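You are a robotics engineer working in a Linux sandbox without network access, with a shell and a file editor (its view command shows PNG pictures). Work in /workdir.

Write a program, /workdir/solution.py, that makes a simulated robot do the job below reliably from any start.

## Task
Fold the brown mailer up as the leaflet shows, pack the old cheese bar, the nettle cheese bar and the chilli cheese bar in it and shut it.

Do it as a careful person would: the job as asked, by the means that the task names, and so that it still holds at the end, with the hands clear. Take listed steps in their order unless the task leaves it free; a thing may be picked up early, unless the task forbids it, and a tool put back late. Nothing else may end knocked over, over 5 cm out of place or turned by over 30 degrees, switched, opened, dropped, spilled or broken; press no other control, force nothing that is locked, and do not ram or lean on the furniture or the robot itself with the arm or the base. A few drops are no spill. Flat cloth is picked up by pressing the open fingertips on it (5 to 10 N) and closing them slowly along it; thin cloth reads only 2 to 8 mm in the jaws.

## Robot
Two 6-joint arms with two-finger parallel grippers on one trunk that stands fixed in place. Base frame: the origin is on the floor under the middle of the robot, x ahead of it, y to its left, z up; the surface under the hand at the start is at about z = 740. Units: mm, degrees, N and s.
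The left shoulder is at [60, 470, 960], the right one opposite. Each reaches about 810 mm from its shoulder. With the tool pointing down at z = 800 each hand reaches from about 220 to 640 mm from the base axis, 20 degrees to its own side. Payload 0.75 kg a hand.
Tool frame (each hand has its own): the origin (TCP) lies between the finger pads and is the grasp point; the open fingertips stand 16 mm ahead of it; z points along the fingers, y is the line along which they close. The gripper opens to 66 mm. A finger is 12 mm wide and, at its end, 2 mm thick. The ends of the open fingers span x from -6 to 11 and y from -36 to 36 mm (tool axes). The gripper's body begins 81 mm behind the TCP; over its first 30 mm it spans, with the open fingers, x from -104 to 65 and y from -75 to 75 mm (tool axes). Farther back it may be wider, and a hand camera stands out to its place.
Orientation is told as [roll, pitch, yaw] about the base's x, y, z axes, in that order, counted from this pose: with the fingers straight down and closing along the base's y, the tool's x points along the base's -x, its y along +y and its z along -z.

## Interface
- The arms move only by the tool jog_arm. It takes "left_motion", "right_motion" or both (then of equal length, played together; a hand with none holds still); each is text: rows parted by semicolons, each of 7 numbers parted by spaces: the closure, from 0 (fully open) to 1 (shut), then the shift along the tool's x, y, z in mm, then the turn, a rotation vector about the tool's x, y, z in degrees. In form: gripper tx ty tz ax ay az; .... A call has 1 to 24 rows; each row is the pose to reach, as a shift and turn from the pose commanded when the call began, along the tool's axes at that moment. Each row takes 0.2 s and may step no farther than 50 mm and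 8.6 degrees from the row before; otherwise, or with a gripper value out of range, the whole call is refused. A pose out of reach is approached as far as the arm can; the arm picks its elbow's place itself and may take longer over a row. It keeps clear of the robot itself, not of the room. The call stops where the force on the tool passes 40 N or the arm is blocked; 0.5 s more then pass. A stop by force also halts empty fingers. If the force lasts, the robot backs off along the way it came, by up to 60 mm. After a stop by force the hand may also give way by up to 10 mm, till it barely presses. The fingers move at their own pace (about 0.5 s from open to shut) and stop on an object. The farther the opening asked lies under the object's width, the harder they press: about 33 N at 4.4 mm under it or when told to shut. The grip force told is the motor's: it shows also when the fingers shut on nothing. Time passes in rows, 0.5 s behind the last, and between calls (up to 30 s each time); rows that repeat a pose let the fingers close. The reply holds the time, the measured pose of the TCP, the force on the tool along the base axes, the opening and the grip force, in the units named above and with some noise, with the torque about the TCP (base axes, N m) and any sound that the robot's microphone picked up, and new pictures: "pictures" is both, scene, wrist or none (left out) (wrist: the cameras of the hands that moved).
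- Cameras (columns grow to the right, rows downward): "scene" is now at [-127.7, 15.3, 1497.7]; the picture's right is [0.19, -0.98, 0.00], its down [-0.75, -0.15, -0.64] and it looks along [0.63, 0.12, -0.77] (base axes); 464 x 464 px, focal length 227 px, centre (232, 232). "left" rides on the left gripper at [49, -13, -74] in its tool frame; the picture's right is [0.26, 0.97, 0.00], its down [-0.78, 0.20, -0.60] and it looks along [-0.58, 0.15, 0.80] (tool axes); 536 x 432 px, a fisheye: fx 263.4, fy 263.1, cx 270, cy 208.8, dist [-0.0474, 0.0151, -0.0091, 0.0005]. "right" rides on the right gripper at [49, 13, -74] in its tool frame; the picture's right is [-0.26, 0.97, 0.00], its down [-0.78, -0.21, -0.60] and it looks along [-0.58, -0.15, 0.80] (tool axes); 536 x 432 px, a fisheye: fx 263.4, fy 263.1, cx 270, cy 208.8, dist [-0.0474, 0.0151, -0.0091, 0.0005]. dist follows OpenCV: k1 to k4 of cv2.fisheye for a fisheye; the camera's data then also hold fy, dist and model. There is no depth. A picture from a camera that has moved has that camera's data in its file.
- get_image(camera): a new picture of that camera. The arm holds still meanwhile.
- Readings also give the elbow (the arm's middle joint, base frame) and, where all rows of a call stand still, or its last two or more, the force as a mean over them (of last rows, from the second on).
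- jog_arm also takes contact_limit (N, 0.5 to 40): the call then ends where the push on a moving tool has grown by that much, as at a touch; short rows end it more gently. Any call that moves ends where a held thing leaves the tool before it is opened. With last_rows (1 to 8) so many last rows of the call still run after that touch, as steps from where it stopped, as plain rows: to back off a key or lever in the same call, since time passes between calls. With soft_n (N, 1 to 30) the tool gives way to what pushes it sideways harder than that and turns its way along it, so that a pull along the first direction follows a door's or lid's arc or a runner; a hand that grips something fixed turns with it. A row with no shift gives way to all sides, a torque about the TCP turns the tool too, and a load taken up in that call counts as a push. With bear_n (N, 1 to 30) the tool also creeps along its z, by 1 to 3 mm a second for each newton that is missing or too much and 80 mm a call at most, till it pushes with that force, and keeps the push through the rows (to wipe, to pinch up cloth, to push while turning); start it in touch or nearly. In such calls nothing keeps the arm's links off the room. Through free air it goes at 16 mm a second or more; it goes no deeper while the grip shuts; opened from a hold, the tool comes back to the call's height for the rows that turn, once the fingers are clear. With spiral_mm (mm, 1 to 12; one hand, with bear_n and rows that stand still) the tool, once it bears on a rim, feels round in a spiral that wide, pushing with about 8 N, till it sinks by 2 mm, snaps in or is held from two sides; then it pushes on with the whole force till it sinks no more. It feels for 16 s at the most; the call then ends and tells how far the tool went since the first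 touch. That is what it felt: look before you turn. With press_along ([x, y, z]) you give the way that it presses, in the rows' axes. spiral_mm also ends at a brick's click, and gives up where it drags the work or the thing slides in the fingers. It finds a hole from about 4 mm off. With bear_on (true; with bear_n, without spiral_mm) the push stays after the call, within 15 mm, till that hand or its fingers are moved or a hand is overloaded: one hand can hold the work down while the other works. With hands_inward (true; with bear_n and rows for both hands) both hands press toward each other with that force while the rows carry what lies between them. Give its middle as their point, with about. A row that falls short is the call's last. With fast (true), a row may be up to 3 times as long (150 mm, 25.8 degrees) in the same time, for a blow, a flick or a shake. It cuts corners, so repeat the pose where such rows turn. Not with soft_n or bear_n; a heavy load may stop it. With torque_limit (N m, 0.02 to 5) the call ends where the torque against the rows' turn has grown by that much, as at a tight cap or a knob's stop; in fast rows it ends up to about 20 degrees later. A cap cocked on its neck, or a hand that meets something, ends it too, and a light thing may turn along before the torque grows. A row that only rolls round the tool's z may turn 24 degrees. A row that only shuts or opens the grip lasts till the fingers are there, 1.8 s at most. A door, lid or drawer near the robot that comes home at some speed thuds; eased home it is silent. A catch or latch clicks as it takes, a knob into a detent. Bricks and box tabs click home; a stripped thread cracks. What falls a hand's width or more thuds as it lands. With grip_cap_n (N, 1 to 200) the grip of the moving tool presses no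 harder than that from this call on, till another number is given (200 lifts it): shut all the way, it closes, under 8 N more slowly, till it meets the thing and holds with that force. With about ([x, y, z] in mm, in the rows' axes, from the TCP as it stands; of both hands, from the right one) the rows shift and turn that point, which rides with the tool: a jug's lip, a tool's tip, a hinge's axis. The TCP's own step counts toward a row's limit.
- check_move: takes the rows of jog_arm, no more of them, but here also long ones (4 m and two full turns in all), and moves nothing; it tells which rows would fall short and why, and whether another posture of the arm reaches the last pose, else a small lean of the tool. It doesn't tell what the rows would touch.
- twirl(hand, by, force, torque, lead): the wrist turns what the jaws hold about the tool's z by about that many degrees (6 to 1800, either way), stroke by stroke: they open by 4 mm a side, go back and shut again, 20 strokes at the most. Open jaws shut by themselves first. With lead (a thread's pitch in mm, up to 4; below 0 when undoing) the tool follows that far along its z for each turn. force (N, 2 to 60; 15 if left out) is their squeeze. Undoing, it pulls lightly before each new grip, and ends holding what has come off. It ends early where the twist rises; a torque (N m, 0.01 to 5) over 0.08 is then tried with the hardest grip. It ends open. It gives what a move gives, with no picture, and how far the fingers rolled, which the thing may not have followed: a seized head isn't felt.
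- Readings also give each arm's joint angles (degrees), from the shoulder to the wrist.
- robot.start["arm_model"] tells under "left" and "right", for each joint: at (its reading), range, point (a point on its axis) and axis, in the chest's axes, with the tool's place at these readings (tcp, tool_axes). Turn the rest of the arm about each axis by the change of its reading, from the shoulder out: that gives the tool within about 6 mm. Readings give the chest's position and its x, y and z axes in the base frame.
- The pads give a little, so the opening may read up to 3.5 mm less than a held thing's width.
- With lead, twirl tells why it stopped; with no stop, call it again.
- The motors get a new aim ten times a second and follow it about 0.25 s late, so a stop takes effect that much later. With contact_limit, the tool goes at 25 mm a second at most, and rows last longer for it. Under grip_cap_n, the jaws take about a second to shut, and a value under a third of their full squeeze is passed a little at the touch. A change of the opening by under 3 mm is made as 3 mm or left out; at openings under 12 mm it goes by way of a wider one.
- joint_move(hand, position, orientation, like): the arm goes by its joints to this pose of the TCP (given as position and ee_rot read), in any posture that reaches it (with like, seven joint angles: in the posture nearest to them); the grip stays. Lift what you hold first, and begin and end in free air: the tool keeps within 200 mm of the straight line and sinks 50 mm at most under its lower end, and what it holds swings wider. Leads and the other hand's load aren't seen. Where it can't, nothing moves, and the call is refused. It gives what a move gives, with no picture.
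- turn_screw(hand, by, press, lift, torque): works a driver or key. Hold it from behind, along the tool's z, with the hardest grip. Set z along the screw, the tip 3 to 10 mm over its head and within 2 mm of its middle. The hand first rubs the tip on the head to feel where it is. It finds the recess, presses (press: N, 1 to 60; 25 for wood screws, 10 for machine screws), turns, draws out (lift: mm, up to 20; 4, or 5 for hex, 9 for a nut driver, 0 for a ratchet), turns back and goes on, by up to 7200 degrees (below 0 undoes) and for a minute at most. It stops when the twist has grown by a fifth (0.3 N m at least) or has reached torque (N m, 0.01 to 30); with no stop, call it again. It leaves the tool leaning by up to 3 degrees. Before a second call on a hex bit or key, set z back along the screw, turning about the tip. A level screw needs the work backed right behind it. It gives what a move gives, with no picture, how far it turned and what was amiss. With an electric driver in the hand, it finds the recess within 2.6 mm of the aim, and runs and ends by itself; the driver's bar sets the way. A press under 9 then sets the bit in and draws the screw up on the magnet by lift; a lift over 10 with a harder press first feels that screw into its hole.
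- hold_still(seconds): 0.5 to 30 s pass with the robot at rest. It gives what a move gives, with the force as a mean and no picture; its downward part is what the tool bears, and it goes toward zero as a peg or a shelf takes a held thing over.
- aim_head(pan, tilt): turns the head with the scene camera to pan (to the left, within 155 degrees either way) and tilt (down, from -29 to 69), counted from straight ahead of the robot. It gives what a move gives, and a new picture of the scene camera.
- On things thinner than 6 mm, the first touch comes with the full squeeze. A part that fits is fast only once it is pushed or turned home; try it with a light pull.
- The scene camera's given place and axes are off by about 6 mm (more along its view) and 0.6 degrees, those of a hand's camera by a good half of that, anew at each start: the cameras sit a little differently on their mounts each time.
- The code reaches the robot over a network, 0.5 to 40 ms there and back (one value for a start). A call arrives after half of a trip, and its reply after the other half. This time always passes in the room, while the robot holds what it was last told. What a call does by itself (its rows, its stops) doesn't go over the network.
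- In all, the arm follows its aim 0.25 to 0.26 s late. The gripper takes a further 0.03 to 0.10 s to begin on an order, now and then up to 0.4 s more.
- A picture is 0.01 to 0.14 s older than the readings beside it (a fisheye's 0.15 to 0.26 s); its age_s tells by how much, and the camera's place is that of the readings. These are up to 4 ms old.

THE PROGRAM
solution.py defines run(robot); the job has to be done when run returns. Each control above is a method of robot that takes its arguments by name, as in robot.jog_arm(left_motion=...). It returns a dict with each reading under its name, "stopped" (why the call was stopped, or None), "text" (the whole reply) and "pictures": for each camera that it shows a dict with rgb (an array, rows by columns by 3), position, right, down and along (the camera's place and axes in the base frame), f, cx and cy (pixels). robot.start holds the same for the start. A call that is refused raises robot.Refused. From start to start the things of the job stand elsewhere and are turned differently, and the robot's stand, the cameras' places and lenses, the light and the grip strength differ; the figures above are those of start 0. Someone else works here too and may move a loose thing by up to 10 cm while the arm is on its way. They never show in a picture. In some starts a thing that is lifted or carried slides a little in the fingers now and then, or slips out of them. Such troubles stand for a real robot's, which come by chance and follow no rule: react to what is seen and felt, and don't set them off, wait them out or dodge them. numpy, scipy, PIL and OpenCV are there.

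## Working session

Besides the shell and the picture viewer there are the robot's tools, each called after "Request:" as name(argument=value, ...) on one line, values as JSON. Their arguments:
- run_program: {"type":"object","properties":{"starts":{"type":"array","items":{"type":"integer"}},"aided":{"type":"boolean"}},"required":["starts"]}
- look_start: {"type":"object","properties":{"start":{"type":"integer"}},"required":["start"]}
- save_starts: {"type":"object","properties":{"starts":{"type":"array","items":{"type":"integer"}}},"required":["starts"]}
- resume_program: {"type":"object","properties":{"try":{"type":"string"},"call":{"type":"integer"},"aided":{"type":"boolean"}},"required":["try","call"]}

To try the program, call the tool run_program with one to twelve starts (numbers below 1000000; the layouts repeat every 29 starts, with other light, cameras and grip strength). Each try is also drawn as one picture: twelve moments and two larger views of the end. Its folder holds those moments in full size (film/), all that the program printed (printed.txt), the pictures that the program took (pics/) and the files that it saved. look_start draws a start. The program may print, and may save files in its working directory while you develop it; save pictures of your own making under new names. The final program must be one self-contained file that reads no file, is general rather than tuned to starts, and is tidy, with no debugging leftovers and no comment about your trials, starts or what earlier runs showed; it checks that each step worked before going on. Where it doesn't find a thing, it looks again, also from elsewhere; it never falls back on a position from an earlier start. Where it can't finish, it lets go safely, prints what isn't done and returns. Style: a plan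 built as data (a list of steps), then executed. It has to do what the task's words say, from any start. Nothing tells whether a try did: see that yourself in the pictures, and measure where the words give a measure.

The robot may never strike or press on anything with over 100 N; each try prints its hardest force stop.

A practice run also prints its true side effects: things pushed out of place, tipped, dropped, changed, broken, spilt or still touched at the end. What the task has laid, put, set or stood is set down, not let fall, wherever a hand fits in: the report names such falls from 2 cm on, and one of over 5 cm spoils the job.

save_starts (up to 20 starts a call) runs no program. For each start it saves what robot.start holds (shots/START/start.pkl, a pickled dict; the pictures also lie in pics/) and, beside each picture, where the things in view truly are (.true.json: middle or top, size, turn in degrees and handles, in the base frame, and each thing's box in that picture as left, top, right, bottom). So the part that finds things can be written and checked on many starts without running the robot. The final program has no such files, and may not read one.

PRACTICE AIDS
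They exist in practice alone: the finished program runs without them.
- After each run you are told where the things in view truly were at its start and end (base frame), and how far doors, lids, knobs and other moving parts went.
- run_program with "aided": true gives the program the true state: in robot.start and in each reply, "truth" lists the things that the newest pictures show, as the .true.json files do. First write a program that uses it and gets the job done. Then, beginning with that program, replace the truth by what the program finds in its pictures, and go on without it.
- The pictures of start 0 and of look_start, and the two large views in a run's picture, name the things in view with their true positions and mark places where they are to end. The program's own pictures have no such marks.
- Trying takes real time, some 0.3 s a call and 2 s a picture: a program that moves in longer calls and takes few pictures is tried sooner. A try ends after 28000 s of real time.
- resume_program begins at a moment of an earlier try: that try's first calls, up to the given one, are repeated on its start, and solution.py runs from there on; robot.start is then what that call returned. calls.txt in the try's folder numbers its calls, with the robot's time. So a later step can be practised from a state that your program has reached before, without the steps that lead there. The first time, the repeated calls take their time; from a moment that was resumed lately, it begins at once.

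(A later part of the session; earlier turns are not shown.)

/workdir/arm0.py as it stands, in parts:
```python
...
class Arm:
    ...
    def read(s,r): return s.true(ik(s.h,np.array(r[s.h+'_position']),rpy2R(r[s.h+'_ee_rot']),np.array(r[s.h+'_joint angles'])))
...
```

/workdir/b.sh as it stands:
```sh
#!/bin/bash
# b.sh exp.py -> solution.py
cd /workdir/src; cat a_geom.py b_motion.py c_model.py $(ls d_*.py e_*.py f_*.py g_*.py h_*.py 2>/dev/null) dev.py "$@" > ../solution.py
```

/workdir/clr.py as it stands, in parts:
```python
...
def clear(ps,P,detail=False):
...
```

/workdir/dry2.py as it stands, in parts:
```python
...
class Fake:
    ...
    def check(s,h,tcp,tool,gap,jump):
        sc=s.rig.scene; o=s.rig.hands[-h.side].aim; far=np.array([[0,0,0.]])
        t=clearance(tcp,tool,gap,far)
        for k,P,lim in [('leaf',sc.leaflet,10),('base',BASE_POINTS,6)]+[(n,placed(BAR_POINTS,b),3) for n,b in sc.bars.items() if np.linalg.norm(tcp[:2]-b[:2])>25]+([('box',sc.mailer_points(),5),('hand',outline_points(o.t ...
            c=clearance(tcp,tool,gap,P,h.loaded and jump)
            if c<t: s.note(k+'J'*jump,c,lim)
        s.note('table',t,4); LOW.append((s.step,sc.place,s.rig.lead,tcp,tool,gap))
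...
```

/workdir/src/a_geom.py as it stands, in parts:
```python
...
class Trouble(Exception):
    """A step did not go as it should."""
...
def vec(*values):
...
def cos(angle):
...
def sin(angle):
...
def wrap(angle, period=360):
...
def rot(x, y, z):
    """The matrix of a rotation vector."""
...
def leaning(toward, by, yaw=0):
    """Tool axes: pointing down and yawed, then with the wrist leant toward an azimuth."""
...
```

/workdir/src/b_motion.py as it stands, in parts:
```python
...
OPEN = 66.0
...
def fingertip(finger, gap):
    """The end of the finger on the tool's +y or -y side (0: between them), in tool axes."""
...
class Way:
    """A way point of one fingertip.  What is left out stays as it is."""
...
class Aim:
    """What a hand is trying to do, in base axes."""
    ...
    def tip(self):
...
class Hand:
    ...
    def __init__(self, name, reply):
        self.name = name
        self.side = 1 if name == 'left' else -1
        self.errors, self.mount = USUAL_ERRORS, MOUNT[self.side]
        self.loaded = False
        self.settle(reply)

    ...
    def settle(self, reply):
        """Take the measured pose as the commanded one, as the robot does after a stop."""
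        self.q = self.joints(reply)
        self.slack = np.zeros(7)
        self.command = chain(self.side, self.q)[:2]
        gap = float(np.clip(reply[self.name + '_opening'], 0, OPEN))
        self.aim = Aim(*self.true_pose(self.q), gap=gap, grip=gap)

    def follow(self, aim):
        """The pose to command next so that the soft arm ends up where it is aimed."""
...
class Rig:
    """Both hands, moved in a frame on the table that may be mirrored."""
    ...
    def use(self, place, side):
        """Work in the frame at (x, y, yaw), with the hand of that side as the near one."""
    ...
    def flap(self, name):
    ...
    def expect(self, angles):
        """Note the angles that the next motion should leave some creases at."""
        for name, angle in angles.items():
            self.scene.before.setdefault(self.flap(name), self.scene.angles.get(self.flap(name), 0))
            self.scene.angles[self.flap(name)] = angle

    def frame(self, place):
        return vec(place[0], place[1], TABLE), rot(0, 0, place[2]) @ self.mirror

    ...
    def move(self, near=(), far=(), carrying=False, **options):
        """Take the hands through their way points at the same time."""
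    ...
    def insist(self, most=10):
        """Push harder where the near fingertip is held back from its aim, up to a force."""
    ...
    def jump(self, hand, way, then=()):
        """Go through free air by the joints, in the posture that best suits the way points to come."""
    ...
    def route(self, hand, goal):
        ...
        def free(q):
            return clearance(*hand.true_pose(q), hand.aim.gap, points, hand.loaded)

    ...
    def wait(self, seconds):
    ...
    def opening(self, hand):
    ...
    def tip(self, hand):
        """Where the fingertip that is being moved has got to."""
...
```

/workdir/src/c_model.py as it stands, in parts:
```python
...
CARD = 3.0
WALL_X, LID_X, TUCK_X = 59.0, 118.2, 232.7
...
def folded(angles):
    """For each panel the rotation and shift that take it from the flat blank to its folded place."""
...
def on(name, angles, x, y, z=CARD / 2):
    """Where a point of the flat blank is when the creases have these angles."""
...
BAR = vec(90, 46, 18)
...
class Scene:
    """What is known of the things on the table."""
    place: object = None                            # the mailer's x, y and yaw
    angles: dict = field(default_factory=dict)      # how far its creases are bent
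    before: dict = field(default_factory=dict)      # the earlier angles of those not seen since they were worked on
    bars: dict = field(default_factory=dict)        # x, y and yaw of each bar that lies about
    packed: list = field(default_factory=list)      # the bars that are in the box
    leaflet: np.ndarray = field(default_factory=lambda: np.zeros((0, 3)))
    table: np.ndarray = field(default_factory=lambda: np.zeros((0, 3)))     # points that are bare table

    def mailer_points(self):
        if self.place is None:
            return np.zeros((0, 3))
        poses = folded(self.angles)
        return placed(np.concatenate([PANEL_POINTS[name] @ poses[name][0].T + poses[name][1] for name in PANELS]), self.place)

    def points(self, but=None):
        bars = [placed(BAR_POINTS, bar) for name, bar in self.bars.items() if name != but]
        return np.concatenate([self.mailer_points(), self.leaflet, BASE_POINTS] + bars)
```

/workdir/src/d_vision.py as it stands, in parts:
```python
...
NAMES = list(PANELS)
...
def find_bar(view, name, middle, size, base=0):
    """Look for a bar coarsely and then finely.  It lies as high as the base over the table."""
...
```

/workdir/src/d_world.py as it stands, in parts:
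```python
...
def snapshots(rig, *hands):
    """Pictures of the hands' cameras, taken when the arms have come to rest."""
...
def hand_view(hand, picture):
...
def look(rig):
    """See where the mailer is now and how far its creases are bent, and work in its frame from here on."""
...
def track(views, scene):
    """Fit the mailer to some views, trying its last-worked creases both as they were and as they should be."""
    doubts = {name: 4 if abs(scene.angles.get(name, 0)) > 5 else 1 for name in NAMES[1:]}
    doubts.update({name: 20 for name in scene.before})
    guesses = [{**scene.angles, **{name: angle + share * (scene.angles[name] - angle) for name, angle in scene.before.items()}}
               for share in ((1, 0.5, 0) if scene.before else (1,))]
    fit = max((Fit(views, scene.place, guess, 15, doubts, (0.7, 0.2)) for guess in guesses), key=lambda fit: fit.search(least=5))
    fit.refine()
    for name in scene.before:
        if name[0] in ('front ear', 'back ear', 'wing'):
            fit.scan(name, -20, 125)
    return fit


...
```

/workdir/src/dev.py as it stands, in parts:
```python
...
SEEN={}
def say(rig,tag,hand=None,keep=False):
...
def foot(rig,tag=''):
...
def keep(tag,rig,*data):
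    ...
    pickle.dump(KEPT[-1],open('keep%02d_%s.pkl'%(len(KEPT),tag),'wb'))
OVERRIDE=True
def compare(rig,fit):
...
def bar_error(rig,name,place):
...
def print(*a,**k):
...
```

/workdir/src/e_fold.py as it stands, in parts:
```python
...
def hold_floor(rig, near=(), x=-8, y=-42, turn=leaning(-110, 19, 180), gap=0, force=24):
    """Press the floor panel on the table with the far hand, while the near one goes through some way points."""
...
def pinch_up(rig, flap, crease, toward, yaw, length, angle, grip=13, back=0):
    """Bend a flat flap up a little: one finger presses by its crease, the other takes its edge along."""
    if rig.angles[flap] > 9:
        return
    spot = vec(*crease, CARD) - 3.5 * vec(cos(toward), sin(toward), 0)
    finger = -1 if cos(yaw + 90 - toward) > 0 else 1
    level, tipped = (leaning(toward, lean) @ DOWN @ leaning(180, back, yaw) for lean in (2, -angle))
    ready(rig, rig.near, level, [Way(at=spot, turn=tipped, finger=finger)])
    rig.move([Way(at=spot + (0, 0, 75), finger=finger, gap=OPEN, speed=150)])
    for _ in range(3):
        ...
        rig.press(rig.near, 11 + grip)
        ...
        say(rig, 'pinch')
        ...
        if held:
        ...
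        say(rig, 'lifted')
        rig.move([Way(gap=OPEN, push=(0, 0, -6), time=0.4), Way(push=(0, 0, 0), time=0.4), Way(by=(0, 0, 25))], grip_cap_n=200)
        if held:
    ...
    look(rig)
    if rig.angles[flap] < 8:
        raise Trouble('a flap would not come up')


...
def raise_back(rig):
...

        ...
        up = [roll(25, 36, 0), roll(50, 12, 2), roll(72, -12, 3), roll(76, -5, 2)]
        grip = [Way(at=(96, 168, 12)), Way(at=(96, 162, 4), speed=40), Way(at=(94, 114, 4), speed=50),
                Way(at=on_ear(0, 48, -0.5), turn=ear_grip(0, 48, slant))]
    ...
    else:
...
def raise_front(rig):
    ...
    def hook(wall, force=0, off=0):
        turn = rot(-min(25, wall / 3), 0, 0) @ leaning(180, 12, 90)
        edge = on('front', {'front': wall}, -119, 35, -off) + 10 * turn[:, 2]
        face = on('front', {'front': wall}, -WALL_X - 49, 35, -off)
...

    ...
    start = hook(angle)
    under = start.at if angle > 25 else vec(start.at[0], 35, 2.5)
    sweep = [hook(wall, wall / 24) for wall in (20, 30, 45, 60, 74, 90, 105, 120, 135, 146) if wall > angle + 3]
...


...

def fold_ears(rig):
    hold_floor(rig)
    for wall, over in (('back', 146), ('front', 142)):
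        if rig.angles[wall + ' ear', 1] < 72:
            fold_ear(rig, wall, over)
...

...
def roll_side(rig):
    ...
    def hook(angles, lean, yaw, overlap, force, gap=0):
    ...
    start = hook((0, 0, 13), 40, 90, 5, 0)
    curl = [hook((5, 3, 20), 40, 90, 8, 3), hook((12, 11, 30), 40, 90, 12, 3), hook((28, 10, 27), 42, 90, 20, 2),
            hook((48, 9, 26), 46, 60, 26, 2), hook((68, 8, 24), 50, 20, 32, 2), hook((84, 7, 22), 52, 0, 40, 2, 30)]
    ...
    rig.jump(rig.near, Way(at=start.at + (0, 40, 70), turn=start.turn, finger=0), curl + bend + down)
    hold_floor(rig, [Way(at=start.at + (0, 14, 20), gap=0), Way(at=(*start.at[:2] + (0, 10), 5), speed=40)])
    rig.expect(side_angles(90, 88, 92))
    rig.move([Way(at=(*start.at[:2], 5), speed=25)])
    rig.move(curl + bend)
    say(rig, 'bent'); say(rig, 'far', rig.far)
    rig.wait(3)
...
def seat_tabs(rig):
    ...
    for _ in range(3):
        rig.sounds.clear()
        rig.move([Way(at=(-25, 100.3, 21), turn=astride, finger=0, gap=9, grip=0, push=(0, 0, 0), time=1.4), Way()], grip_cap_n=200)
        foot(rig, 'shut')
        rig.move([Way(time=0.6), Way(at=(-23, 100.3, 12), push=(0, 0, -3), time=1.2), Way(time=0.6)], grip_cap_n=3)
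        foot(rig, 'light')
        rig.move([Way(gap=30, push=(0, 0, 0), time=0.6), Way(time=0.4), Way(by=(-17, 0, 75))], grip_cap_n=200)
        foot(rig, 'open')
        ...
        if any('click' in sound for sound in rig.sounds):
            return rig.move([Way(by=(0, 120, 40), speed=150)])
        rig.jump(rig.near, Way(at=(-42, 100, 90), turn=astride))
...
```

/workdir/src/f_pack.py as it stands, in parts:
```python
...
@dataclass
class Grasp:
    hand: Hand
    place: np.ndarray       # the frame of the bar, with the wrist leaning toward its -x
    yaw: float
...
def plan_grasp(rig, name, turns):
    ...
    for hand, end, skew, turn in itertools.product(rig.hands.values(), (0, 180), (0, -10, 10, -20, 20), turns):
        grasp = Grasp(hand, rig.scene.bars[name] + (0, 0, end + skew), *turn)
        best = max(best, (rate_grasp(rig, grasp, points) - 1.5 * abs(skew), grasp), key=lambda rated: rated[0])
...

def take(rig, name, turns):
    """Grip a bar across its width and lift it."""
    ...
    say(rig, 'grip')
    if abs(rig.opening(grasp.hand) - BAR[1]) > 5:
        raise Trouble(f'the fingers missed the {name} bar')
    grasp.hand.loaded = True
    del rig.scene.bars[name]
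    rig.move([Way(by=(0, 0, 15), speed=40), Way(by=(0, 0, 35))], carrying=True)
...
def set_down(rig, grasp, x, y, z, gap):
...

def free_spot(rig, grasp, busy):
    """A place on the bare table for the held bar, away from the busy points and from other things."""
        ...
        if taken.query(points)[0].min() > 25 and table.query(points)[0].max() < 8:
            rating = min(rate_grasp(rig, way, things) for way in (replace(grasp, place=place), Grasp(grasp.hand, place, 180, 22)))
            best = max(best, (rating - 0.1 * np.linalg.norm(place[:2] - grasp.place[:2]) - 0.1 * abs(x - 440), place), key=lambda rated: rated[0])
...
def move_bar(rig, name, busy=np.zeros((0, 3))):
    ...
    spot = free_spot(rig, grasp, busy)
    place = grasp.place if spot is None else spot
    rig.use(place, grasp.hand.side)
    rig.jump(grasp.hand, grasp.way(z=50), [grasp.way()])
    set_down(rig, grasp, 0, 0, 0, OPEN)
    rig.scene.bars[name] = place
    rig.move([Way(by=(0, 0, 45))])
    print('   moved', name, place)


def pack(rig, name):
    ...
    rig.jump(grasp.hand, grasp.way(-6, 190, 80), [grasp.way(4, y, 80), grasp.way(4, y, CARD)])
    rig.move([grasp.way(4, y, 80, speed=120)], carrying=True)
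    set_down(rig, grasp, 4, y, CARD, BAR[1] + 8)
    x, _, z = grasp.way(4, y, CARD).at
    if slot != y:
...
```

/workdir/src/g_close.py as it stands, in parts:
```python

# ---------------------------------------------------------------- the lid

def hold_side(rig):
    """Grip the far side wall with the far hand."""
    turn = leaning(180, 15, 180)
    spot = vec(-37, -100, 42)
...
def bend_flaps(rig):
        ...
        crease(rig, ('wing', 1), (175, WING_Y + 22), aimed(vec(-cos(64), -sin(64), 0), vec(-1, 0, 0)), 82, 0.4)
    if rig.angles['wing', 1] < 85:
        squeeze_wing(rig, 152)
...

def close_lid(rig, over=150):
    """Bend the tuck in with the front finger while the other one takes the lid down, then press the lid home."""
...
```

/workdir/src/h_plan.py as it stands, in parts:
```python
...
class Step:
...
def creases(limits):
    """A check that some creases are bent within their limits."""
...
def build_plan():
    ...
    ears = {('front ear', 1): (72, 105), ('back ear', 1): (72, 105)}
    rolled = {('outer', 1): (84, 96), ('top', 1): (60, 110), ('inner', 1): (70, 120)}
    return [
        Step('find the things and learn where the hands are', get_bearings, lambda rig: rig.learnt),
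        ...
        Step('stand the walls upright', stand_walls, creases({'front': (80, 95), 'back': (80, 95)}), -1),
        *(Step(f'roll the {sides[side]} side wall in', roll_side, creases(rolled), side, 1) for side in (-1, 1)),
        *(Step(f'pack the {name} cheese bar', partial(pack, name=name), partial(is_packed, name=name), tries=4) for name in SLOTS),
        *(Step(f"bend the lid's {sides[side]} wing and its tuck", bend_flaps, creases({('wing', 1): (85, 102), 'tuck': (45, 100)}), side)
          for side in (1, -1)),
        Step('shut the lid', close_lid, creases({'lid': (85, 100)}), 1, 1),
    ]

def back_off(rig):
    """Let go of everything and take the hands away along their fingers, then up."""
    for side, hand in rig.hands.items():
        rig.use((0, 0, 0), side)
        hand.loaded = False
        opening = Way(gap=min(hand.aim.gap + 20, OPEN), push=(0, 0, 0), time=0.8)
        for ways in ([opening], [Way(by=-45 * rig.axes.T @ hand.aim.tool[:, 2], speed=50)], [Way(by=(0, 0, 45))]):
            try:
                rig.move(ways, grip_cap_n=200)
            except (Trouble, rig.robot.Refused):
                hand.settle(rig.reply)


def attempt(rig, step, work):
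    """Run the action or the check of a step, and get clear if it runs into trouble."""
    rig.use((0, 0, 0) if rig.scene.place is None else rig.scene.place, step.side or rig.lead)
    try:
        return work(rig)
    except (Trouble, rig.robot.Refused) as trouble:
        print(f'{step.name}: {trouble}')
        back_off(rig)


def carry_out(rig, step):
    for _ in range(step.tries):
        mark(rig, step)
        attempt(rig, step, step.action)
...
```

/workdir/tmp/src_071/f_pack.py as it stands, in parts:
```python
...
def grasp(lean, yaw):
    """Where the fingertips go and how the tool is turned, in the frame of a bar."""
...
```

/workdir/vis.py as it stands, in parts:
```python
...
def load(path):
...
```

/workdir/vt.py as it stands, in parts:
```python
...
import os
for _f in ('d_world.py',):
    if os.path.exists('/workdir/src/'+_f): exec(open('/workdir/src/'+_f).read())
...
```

```bash
cd /workdir && sed -n 76,100p runs/073_start11/log.txt | cut -c1-170; echo; sed -n 36,90p runs/073_start19/log.txt | cut -c1-150; nproc; free -g | head -2
```

```text
715 bent -25,83,53 e-5,-2,-8 F-5,3,4 op36
715 far -8,-42,3 e0,1,-0 F3,4,23 op0
   shut (-0.0,0.5,14.7) foot 226.9,17.3 op2.2 ff26 F [ 5. -9. -3.]
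   light (0.0,0.5,14.7) foot 226.9,17.3 op3.4 ff3 F [-4.  6.  8.]
   open (0.0,0.5,14.7) foot 226.9,17.3 op30.6 ff0 F [ 5. -7. -3.]
739 ridge -24,97,58 e-3,3,-5 F3,-2,31 op0 Lfe=91 M401,-23 y-12 z741 t0 f=91
   pressed (0.0,0.5,14.7) foot 226.9,17.3 op0.0 ff20 F [ 1. -2. -4.]
   shut (0.0,0.5,14.7) foot 226.9,17.3 op2.2 ff26 F [-1.  0.  3.]
   light (0.0,0.5,14.7) foot 226.9,17.3 op3.4 ff3 F [-2.  1.  6.]
   open (0.0,0.5,14.7) foot 226.9,17.3 op29.8 ff0 F [ 5. -8. -4.]
759 ridge -24,97,58 e-5,3,-5 F-7,5,29 op0 M402,-25 y-11 z741 t0
   pressed (0.0,0.5,14.7) foot 226.9,17.3 op0.0 ff20 F [-0.  0. -5.]
   shut (0.0,0.5,14.7) foot 226.9,17.3 op2.2 ff26 F [-5.  6.  2.]
   light (0.0,0.5,14.7) foot 226.9,17.3 op3.4 ff3 F [-2.  2.  5.]
   open (0.0,0.5,14.7) foot 226.9,17.3 op30.1 ff0 F [ 4. -8. -4.]
780 ridge -24,97,58 e-3,2,-5 F0,1,29 op0
   pressed (0.0,0.5,14.7) foot 226.9,17.3 op0.0 ff20 F [ 1. -1. -5.]
roll the left side wall in: the tabs did not click into their slots
810 LOOK 405,-32,-11 d-0.6,-0.0,0.5 m0.89/1140 Lo=-5(0) Lt=7(0) Li=16
not done: roll the left side wall in; pack the old cheese bar; pack the nettle cheese bar; pack the chilli cheese bar; bend the lid's left wing and its tuck; bend the lid

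== 297 raise the front wall lead 1
308 pinch -55,35,2 e-2,1,-0 F-5,6,25 op62 b=83
316 lifted -55,35,2 e-1,1,0 F-5,9,28 op60 f=32
328 LOOK 376,7,-0 d-0.4,-0.6,0.1 m0.93/1086 f=12?
342 hold 28,-36,4 e1,1,-0 F6,10,16 op0 f=13
348 over -19,35,30 e-2,-1,3 F-12,10,14 op46 Lfe=-12 Rfe=-12 f=142
363 off -85,175,139 e-1,0,2 F5,-4,-2 op61
378 LOOK 377,7,-1 d-0.9,-0.2,0.1 m0.90/1159 f=87? Lfe=-12 Rfe=-12
== 378 fold the left ears in lead 1
392 hold -8,-42,3 e0,-0,-0 F-2,-2,22 op0 f=86
399 over 35,67,31 e3,-1,2 F-4,5,4 op0 Lbe=144 b=71
411 off 23,198,108 e-1,1,1 F6,-3,-4 op0 Lbe=86
419 over -33,72,31 e7,14,-1 F-10,12,8 op0 Lfe=26 Lo=-6 Lt=5 M396,-3 y-12 z744 t1 Ro=2 f=106
430 off -25,196,106 e0,1,0 F6,-3,-4 op0 Lfe=12 Lt=1 M396,-3 y-12 z741 t0 f=86
447 LOOK 394,-2,-13 d-0.3,-0.0,-0.1 m0.89/1101 Lfe=12 Lbe=84?
== 447 fold the left ears in lead 1
459 hold -8,-42,3 e1,1,-0 F1,1,27 op0 M394,0 y-12 z741 t0
467 over -33,72,31 e-4,-3,1 F-9,4,2 op0 Lfe=144 Lo=0 f=77
478 off -25,196,106 e0,3,-1 F9,-1,-4 op0 Lfe=85
494 LOOK 393,-2,-13 d-0.8,-0.2,-0.0 m0.93/1213 Lfe=84
== 494 fold the right ears in lead 1
508 hold -8,-42,2 e-0,1,-0 F-6,-3,27 op0
517 over 41,67,35 e2,-0,4 F-3,6,4 op0 Rbe=146 b=69
528 off 29,198,113 e-1,-2,1 F5,-5,-5 op0 Rbe=87
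537 over -38,72,35 e-5,-2,2 F-4,6,2 op0 Rfe=149 Ro=0 f=74
549 off -30,196,111 e-1,1,-1 F5,-5,-4 op0 Rfe=89
566 LOOK 396,-2,-12 d-0.6,-0.2,0.4 m0.95/1207 Rfe=88 Rbe=85 Ri=4(-0)
== 566 stand the walls upright lead 1
582 hold -8,-42,2 e1,0,0 F-0,-1,25 op0 M396,0 y-12 z741 t0
586 front -90,140,85 e0,-1,1 F3,-5,-5 op0 f=86
593 back 85,190,110 e0,0,-1 F6,-3,-5 op0 Rw=2 b=84
610 LOOK 395,-1,-12 d-1.1,-0.4,0.4 m0.92/1224 f=87? b=84? Ri=4(-0)
== 610 roll the right side wall in lead 1
624 pinch -8,166,3 e-0,3,-1 F-2,5,26 op59
632 lifted -8,166,3 e0,6,0 F-5,9,30 op54 Ri=33
roll the right side wall in: stopped in row 2 (right hand): the force on the tool passed its limit at 46 N (the readings are from after the stop); the
652 LOOK 395,-1,-12 d-0.8,0.0,0.4 m0.88/1241 Li=4(1) Rt=4(-0) Ri=5(14)
not done: roll the right side wall in; roll the left side wall in; pack the old cheese bar; pack the nettle cheese bar; pack the chilli cheese bar; be
2
               total        used        free      shared  buff/cache   available
Mem:               3           0           3           0           0           3
```

```bash
cd /workdir && cat > tmp/flank.py <<'E'
exec(open('/workdir/vt.py').read())
corners = np.array([(10, 0, 16), (-1, 0, 16), (19, 25, -34), (19, 3, -34), (-18, 25, -34), (-18, 3, -34), (33, 28, -48), (33, 4, -48),(-27, 28, -56), (-27, 5, -56), (22, 28, -72), (22, 4, -72), (-24, 4, -75), (-24, 28, -75)],float)
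P=np.concatenate([np.linspace(a,b,200) for a,b in itertools.combinations(corners,2)]); P=np.concatenate([P,P*(1,-1,1)])-fingertip(0,0)
for t in (leaning(-110,19,180),leaning(-100,19,180),leaning(-90,19,180)):
    Q=P@t.T+(0,0,3); s=Q[(Q[:,2]<60.7)]; i=s[:,0].argmin(); print(s[i])
E
python3 tmp/flank.py; for s in 0 11 19; do python3 - <<E
import pickle,glob
import numpy as np
calls=[l.split() for l in open('/workdir/runs/073_start$s/calls.txt')]
out=[]
for f in sorted(glob.glob('/workdir/runs/073_start$s/state*.pkl')):
    k=pickle.load(open(f,'rb')); n=[c[0] for c in calls if c[0].isdigit() and float(c[1])<=k['time']+.06]
    out.append('%s:%s@%s'%(f[-6:-4],k['step'][:14],n[-1] if n else 0))
print($s,' '.join(out))
E
done; head -3 runs/073_start0/calls.txt
```

```text
[-38.92 -42.96  60.67]
[-35.27 -48.22  60.69]
[-30.91 -49.26  60.67]
0 01:find the thing@0 02:lay the blank @79 03:lay the blank @121 04:raise the back@182 05:raise the fron@250 06:fold the left @300 07:fold the right@333 08:stand the wall@370 09:roll the right@399 10:roll the left @467 11:pack the old c@538 12:pack the nettl@575 13:pack the chill@611 14:bend the lid's@646 15:bend the lid's@693 16:shut the lid@734
11 01:find the thing@0 02:lay the blank @78 03:raise the back@112 04:raise the fron@172 05:fold the left @224 06:fold the left @259 07:fold the right@288 08:stand the wall@324 09:roll the right@353 10:roll the left @423
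19 01:find the thing@0 02:lay the blank @76 03:raise the back@164 04:raise the fron@225 05:fold the left @277 06:fold the left @311 07:fold the right@338 08:stand the wall@375 09:roll the right@404
1 1.6 s joint_move
2 2.9 s joint_move
3 4.3 s joint_move
```

```bash
cd /workdir && cp -r src tmp/src_073 && python3 - <<'E'
import re
def sub(f,a,b,n=1):
    s=open('src/'+f).read(); assert s.count(a)>=1,(f,a); assert n!=1 or s.count(a)==1,(f,a,s.count(a)); open('src/'+f,'w').write(s.replace(a,b))
# fixed creases
sub('c_model.py',"    bars: dict = field","    fixed: set = field(default_factory=set)         # the creases that the side walls have locked\n    bars: dict = field")
sub('d_world.py',"    doubts = {name: 4 if abs(scene.angles.get(name, 0)) > 5 else 1 for name in NAMES[1:]}","    doubts = {name: 4 if abs(scene.angles.get(name, 0)) > 5 else 1 for name in NAMES[1:] if name not in scene.fixed}")
sub('b_motion.py',"    def frame(self, place):",'''    def fix(self, angles):
        """Note that some creases are locked at these angles from now on."""
        for name, angle in angles.items():
            self.scene.before.pop(self.flap(name), None)
            self.scene.angles[self.flap(name)] = angle
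            self.scene.fixed.add(self.flap(name))

    def frame(self, place):''')
sub('b_motion.py',"""        for name, angle in angles.items():
            self.scene.before.setdefault(self.flap(name), self.scene.angles.get(self.flap(name), 0))
            self.scene.angles[self.flap(name)] = angle""","""        for name, angle in angles.items():
            if self.flap(name) not in self.scene.fixed:
                self.scene.before.setdefault(self.flap(name), self.scene.angles.get(self.flap(name), 0))
                self.scene.angles[self.flap(name)] = angle""")
# load
sub('b_motion.py',"        self.loaded = False\n","        self.load = None        # the grasp by which it holds a bar\n")
sub('b_motion.py',"gap=gap, grip=gap)\n\n    def follow","gap=gap, grip=0 if self.load else gap)\n\n    def follow")
sub('b_motion.py',"points, hand.loaded)","points, bool(hand.load))")
# pinch
sub('e_fold.py','''    if rig.angles[flap] > 9:
        return
''','''    def edge_height():
        return on(flap, rig.angles, *vec(*crease) + length * vec(cos(toward), sin(toward)), 0)[2]

    if edge_height() > 10:
        return
''')
sub('e_fold.py',"""        rig.move([Way(gap=OPEN, push=(0, 0, -6), time=0.4), Way(push=(0, 0, 0), time=0.4), Way(by=(0, 0, 25))], grip_cap_n=200)""",
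"""        rig.move([Way(), Way(push=(0, 0, -6), time=0.4)], grip_cap_n=2)
        rig.move([Way(gap=OPEN, time=0.4), Way(push=(0, 0, 0), time=0.4), Way(by=(0, 0, 25))], grip_cap_n=200)""")
sub('e_fold.py',"    if rig.angles[flap] < 8:","    if edge_height() < 5:")
sub('e_fold.py',"Way(at=(96, 162, 4), speed=40), Way(at=(94, 114, 4), speed=50)","Way(at=(96, 162, 3), speed=40), Way(at=(94, 114, 3), speed=50)")
sub('e_fold.py',"-119, 35, -off) + 10 * turn[:, 2]","-119, 35, -off) + np.interp(wall, (45, 74), (16, 11)) * turn[:, 2]")
sub('e_fold.py',"vec(start.at[0], 35, 2.5)","vec(start.at[0], 35, 1)")
sub('e_fold.py','''def fold_ears(rig):
    hold_floor(rig)
''','''def fold_ears(rig):
    """Fold the near ears in; the flank of the holding finger keeps the front wall from tipping inward."""
    hold_floor(rig, x=-26)
''')
sub('e_fold.py',"hook((5, 3, 20), 40, 90, 8, 3), hook((12, 11, 30), 40, 90, 12, 3), hook((28, 10, 27), 42, 90, 20, 2)","hook((5, 3, 20), 40, 90, 16, 3), hook((12, 11, 30), 40, 90, 19, 3), hook((28, 10, 27), 42, 90, 22, 2)")
sub('e_fold.py',"(0, 10), 5), speed=40)])","(0, 10), 2), speed=40)])")
sub('e_fold.py',"""    rig.move([Way(at=(*start.at[:2], 5), speed=25)])
    rig.move(curl + bend)""","""    rig.sounds.clear()
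    rig.move([Way(at=(*start.at[:2] - (0, 2), 2), speed=25)])
    rig.move(curl + bend)""")
sub('e_fold.py',"""        rig.sounds.clear()
        rig.move([Way(at=(-25, 100.3, 21), turn=astride, finger=0, gap=9, grip=0, push=(0, 0, 0), time=1.4), Way()], grip_cap_n=200)
        foot(rig, 'shut')
""","""        rig.move([Way(at=(-25, 100.3, 21), turn=astride, finger=0, gap=9, grip=0, push=(0, 0, 0), time=1.4), Way()], grip_cap_n=200)
        foot(rig, 'shut')
        if not 5 < rig.opening(rig.near) < 14:
            raise Trouble('the fingers do not hold a rolled wall')
""")
sub('e_fold.py',"""            return rig.move([Way(by=(0, 120, 40), speed=150)])""","""            rig.fix({('top', 1): 87, ('inner', 1): 92, ('front ear', 1): 90, ('back ear', 1): 90})
            return rig.move([Way(by=(0, 120, 40), speed=150)])""")
s=open('src/e_fold.py').read().rstrip('\n')+'''


def side_holds(rig):
    """Whether the tabs have clicked and the side wall stands by itself."""
    look(rig)
    holds = rig.flap(('inner', 1)) in rig.scene.fixed and abs(rig.angles['outer', 1] - 90) < 9
    if holds:
        rig.fix({('outer', 1): 89.5, 'front': 89, 'back': 89.5})
    return holds
'''
open('src/e_fold.py','w').write(s)
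sub('e_fold.py',"say(rig, 'bent'); say(rig, 'far', rig.far)","say(rig, 'bent', keep=True)")
# lid
s=open('src/g_close.py').read(); s=s[:s.index('def close_lid')]+'''def tuck_in(rig):
    """Bend the tuck in with the front finger while the other one takes the lid down."""
    upright = leaning(90, 25, 90)

    def wedge(lid, tuck, reach):
        angles = {**rig.angles, 'lid': lid, 'tuck': tuck}
        turn = rot(0, -0.2 * lid, 0) @ upright
        front = on('tuck', angles, TUCK_X + reach, 20, -0.5)
        axes, shift = folded(angles)['lid']
        gap = (front - shift) @ axes[:, 2] / (turn[:, 1] @ axes[:, 2]) + np.interp(tuck, (85, 115), (12, 0))
        return Way(at=front + (np.interp(tuck, (0, 90), (3, 0)), 0, 0), turn=turn, finger=1, gap=min(gap, OPEN), speed=45)

    def rock(z, tilt, gap, force):
        return Way(at=(6, 20, z), turn=rot(0, tilt, 0) @ upright, finger=-1, gap=gap, push=(0, 0, -force), time=1.0)

    start = np.clip(rig.angles['lid'], 0, 58)
    bend = [wedge(start + np.interp(tuck, (60, 110), (3, 0)), tuck, 36) for tuck in np.linspace(70, min(150, 175 - start), 5)]
    carry = [wedge(lid, 120, 32) for lid in (4, 25, 45, 60, 70) if lid > start]
    down = [rock(72, -3, 56, 4), rock(66.5, 4, 62, 6), rock(LID_TOP, 9, OPEN, 10)]       # the front finger stays over the wall
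    rig.jump(rig.far, Way(at=(0, -250, 145), finger=0))
    rig.jump(rig.near, Way(at=bend[0].at + (0, 30, 45), turn=bend[0].turn, finger=1), bend + carry + down)
    rig.expect({'lid': 90, 'tuck': 90})
    rig.move([Way(gap=bend[0].gap, time=0.6)] + bend)
    rig.insist(6)
    say(rig, 'over')
    for way in carry:
        rig.move([way])
        rig.insist()
        say(rig, 'l')
    for way in down:
        rig.move([way]); say(rig, 'l')
    rig.wait(3)
    say(rig, 'pressed')
    rig.move([Way(push=(0, 0, 0), time=0.6), Way(by=(0, 0, 25), speed=25), Way(by=(0, 150, 60), speed=150)])
    say(rig, 'off')


def press_lid(rig):
    """Press the lid home with the shut fingers."""
    spot = vec(-24, 10, LID_TOP)
    above = spot + (0, 0, 18 + 85 * cos(min(rig.angles['lid'], 90)) / sin(rig.angles['lid']))
    rig.jump(rig.near, Way(at=above + (0, 20, 20), turn=leaning(90, 15, 90), finger=0), [Way(at=spot)])
    rig.expect({'lid': 90, 'tuck': 90})
    rig.move([Way(at=above, gap=0, time=0.8), Way(at=spot, push=(0, 0, -5), speed=20)])
    rig.move([Way(push=(0, 0, -16), time=0.6)])
    rig.wait(8)
    say(rig, 'pressed')
    rig.move([Way(push=(0, 0, 0), time=0.6), Way(by=(0, 0, 25), speed=25), Way(by=(0, 150, 60), speed=150)])
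    say(rig, 'off')
'''
s=s.replace("# ---------------------------------------------------------------- the lid\n","# ---------------------------------------------------------------- the lid\n\nLID_TOP = 62.2      # over the table, when it is shut\n\n")
s=s.replace("if rig.angles['wing', 1] < 85:","if rig.angles['wing', 1] < 79:")
open('src/g_close.py','w').write(s+'\n\n')
sub('h_plan.py',"    rolled = {('outer', 1): (84, 96), ('top', 1): (60, 110), ('inner', 1): (70, 120)}\n","")
sub('h_plan.py',"roll_side, creases(rolled), side, 1)","roll_side, side_holds, side)")
sub('h_plan.py',"(85, 102), 'tuck': (45, 100)","(79, 104), 'tuck': (45, 100)")
sub('h_plan.py',"        Step('shut the lid', close_lid, creases({'lid': (85, 100)}), 1, 1),","        Step('tuck the lid in', tuck_in, creases({'lid': (62, 100), 'tuck': (75, 125)}), 1),\n        Step('press the lid home', press_lid, creases({'lid': (86, 100)}), 1),")
# bars
sub('f_pack.py',"class Grasp:\n    hand: Hand","class Grasp:\n    name: str\n    hand: Hand")
sub('f_pack.py',"grasp = Grasp(hand, rig","grasp = Grasp(name, hand, rig")
sub('f_pack.py',"(replace(grasp, place=place), Grasp(grasp.hand, place, 180, 22))","(replace(grasp, place=place), replace(grasp, place=place, yaw=180, lean=22))")
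sub('f_pack.py',"""    if abs(rig.opening(grasp.hand) - BAR[1]) > 5:
        raise Trouble(f'the fingers missed the {name} bar')
    grasp.hand.loaded = True
""","""    if not holds_bar(rig, grasp.hand):
        raise Trouble(f'the fingers missed the {name} bar')
    grasp.hand.load = grasp
""")
sub('f_pack.py',"def take(rig, name, turns):",'''def holds_bar(rig, hand):
    return abs(rig.opening(hand) - BAR[1]) < 5


def take(rig, name, turns):''')
sub('f_pack.py',"""    if abs(rig.opening(grasp.hand) - BAR[1]) > 5:
        raise Trouble('a bar has slipped from the fingers')
    grasp.hand.loaded = False
""","""    if not holds_bar(rig, grasp.hand):
        raise Trouble(f'the {grasp.name} bar has slipped from the fingers')
    grasp.hand.load = None
""")
sub('f_pack.py',"def free_spot(rig",'''def lay_down(rig, grasp, place):
    """Lay the held bar on the table."""
    rig.use(place, grasp.hand.side)
    rig.jump(grasp.hand, grasp.way(z=50), [grasp.way()])
    set_down(rig, grasp, 0, 0, 0, OPEN)
    rig.scene.bars[grasp.name] = place
    rig.move([Way(by=(0, 0, 45))])


def free_spot(rig''')
sub('f_pack.py',"""    place = grasp.place if spot is None else spot
    rig.use(place, grasp.hand.side)
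    rig.jump(grasp.hand, grasp.way(z=50), [grasp.way()])
    set_down(rig, grasp, 0, 0, 0, OPEN)
    rig.scene.bars[name] = place
    rig.move([Way(by=(0, 0, 45))])
    print('   moved', name, place)
""","""    lay_down(rig, grasp, grasp.place if spot is None else spot)
    print('   moved', name, spot)


def overhang(rig, grasp, x, y, z):
    \"\"\"How far the bar that is held at this point lies ahead of the middle of the fingers.\"\"\"
    picture, = snapshots(rig, grasp.hand)
    keep('bar', rig, picture, grasp.name, grasp.hand.name)
    if not holds_bar(rig, grasp.hand):
        raise Trouble(f'the {grasp.name} bar has slipped from the fingers')
    miss = rig.tip(grasp.hand) - grasp.way(x, y, z).at
    middle = rig.origin + rig.axes @ (vec(x, y, z) + miss)
    match, place = find_bar(hand_view(grasp.hand, picture), grasp.name, middle, 50, z + miss[2])
    shift = rig.axes[:2, 0] @ (place - middle)[:2] if match > 0.45 else 0
    print('   in hand %.2f' % match, rig.axes[:2, :2].T @ (place - middle)[:2], '%.0f' % wrap(place[2] - rig.scene.place[2], 180), bar_error(rig, grasp.name, place))
    if abs(shift) > 10:
        raise Trouble(f'the {grasp.name} bar has slid in the fingers')
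    return shift
""")
sub('f_pack.py',"""    rig.move([grasp.way(4, y, 80, speed=120)], carrying=True)
    set_down(rig, grasp, 4, y, CARD, BAR[1] + 8)
    x, _, z = grasp.way(4, y, CARD).at""","""    x = 5 - overhang(rig, grasp, -6, 190, 80)
    rig.move([grasp.way(x, y, 80, speed=120)], carrying=True)
    set_down(rig, grasp, x, y, CARD, BAR[1] + 8)
    x, _, z = grasp.way(5, y, CARD).at""")
s=open('src/h_plan.py').read(); a=s.index('def back_off'); b=s.index('def attempt')
s=s[:a]+'''def back_off(rig):
    """Lay a held bar back, let go of everything else and take the hands away along their fingers, then up."""
    def put_back(hand):
        if hand.load and holds_bar(rig, hand):
            rig.move([Way(by=(0, 0, max(85 - rig.tip(hand)[2], 0)), speed=50)], carrying=True)
            lay_down(rig, hand.load, hand.load.place)

    def let_go(hand):
        hand.load = None
        rig.move([Way(gap=min(hand.aim.gap + 20, OPEN), push=(0, 0, 0), time=0.8)], grip_cap_n=200)

    def withdraw(hand):
        rig.move([Way(by=-45 * rig.axes.T @ hand.aim.tool[:, 2], speed=50)])

    def rise(hand):
        rig.move([Way(by=(0, 0, 45))])

    for side, stage in itertools.product((1, -1), (put_back, let_go, withdraw, rise)):
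        rig.use((0, 0, 0), side)
        try:
            stage(rig.near)
        except (Trouble, rig.robot.Refused):
            rig.near.settle(rig.reply)


'''+s[b:]
open('src/h_plan.py','w').write(s)
E
sed -i 's/h.loaded and jump/bool(h.load) and jump/' dry2.py
cat > res.py <<'E'
"""res.py RUN_startN stateNo [nsteps]: build a solution that resumes the plan at a saved step; prints the call number"""
import sys,pickle,base64,subprocess
run,n=sys.argv[1],int(sys.argv[2]); cnt=int(sys.argv[3]) if len(sys.argv)>3 else 99
k=pickle.load(open(f'runs/{run}/state{n:02d}.pkl','rb'))
calls=[l.split() for l in open(f'runs/{run}/calls.txt')]; call=[c[0] for c in calls if c[0].isdigit() and float(c[1])<=k['time']+.06][-1]
name=sys.argv[4] if len(sys.argv)>4 else k['step']
open('src/x_res.py','w').write(f'''
import base64
def restore(robot):
    k=pickle.loads(base64.b64decode({base64.b64encode(pickle.dumps(k))!r}))
    rig=Rig(robot,Scene(**k['scene'])); rig.head,rig.lead,rig.learnt=k['head'],k['lead'],True; SEEN['off']=k['off']
    for s,h in rig.hands.items():
        h.errors,h.mount,h.q,h.command,h.slack,a=k['hands'][s]; h.aim=Aim(**a)
    return rig
def run(robot):
    rig,plan=restore(robot),build_plan(); i=[s.name for s in plan].index({name!r}); plan=plan[i:i+{cnt}]
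    while plan and carry_out(rig,plan[0]): plan.pop(0)
    print('not done: '+plan[0].name if plan else 'done')
''')
subprocess.run(['./b.sh','x_res.py']+sys.argv[5:]); print(run,k['step'],'call',call)
E
./b.sh && python3 dry2.py 0 11 19 7
```

```text
0 lead 1 t979 c528 cpu6 moved nettle [460.  440.  -33.7] | moved chilli [ 520.  -200.    -2.6] | done 
      
11 lead -1 t931 c497 cpu4 done 
      
19 lead 1 t1025 c556 cpu8 moved old [460.  440.  -33.7] | moved chilli [ 480.  -400.   -21.7] | moved nettle [480.  200.  -59.4] | done 
      
7 lead 1 t1007 c545 cpu5 moved old [560. 320. -45.] | moved chilli [ 480.  -380.   -19.4] | done 
      
```

```bash
cd /workdir && sed -i 's/^OVERRIDE=True/OVERRIDE=False/' src/dev.py && ./b.sh
```

```text
(no output)
```

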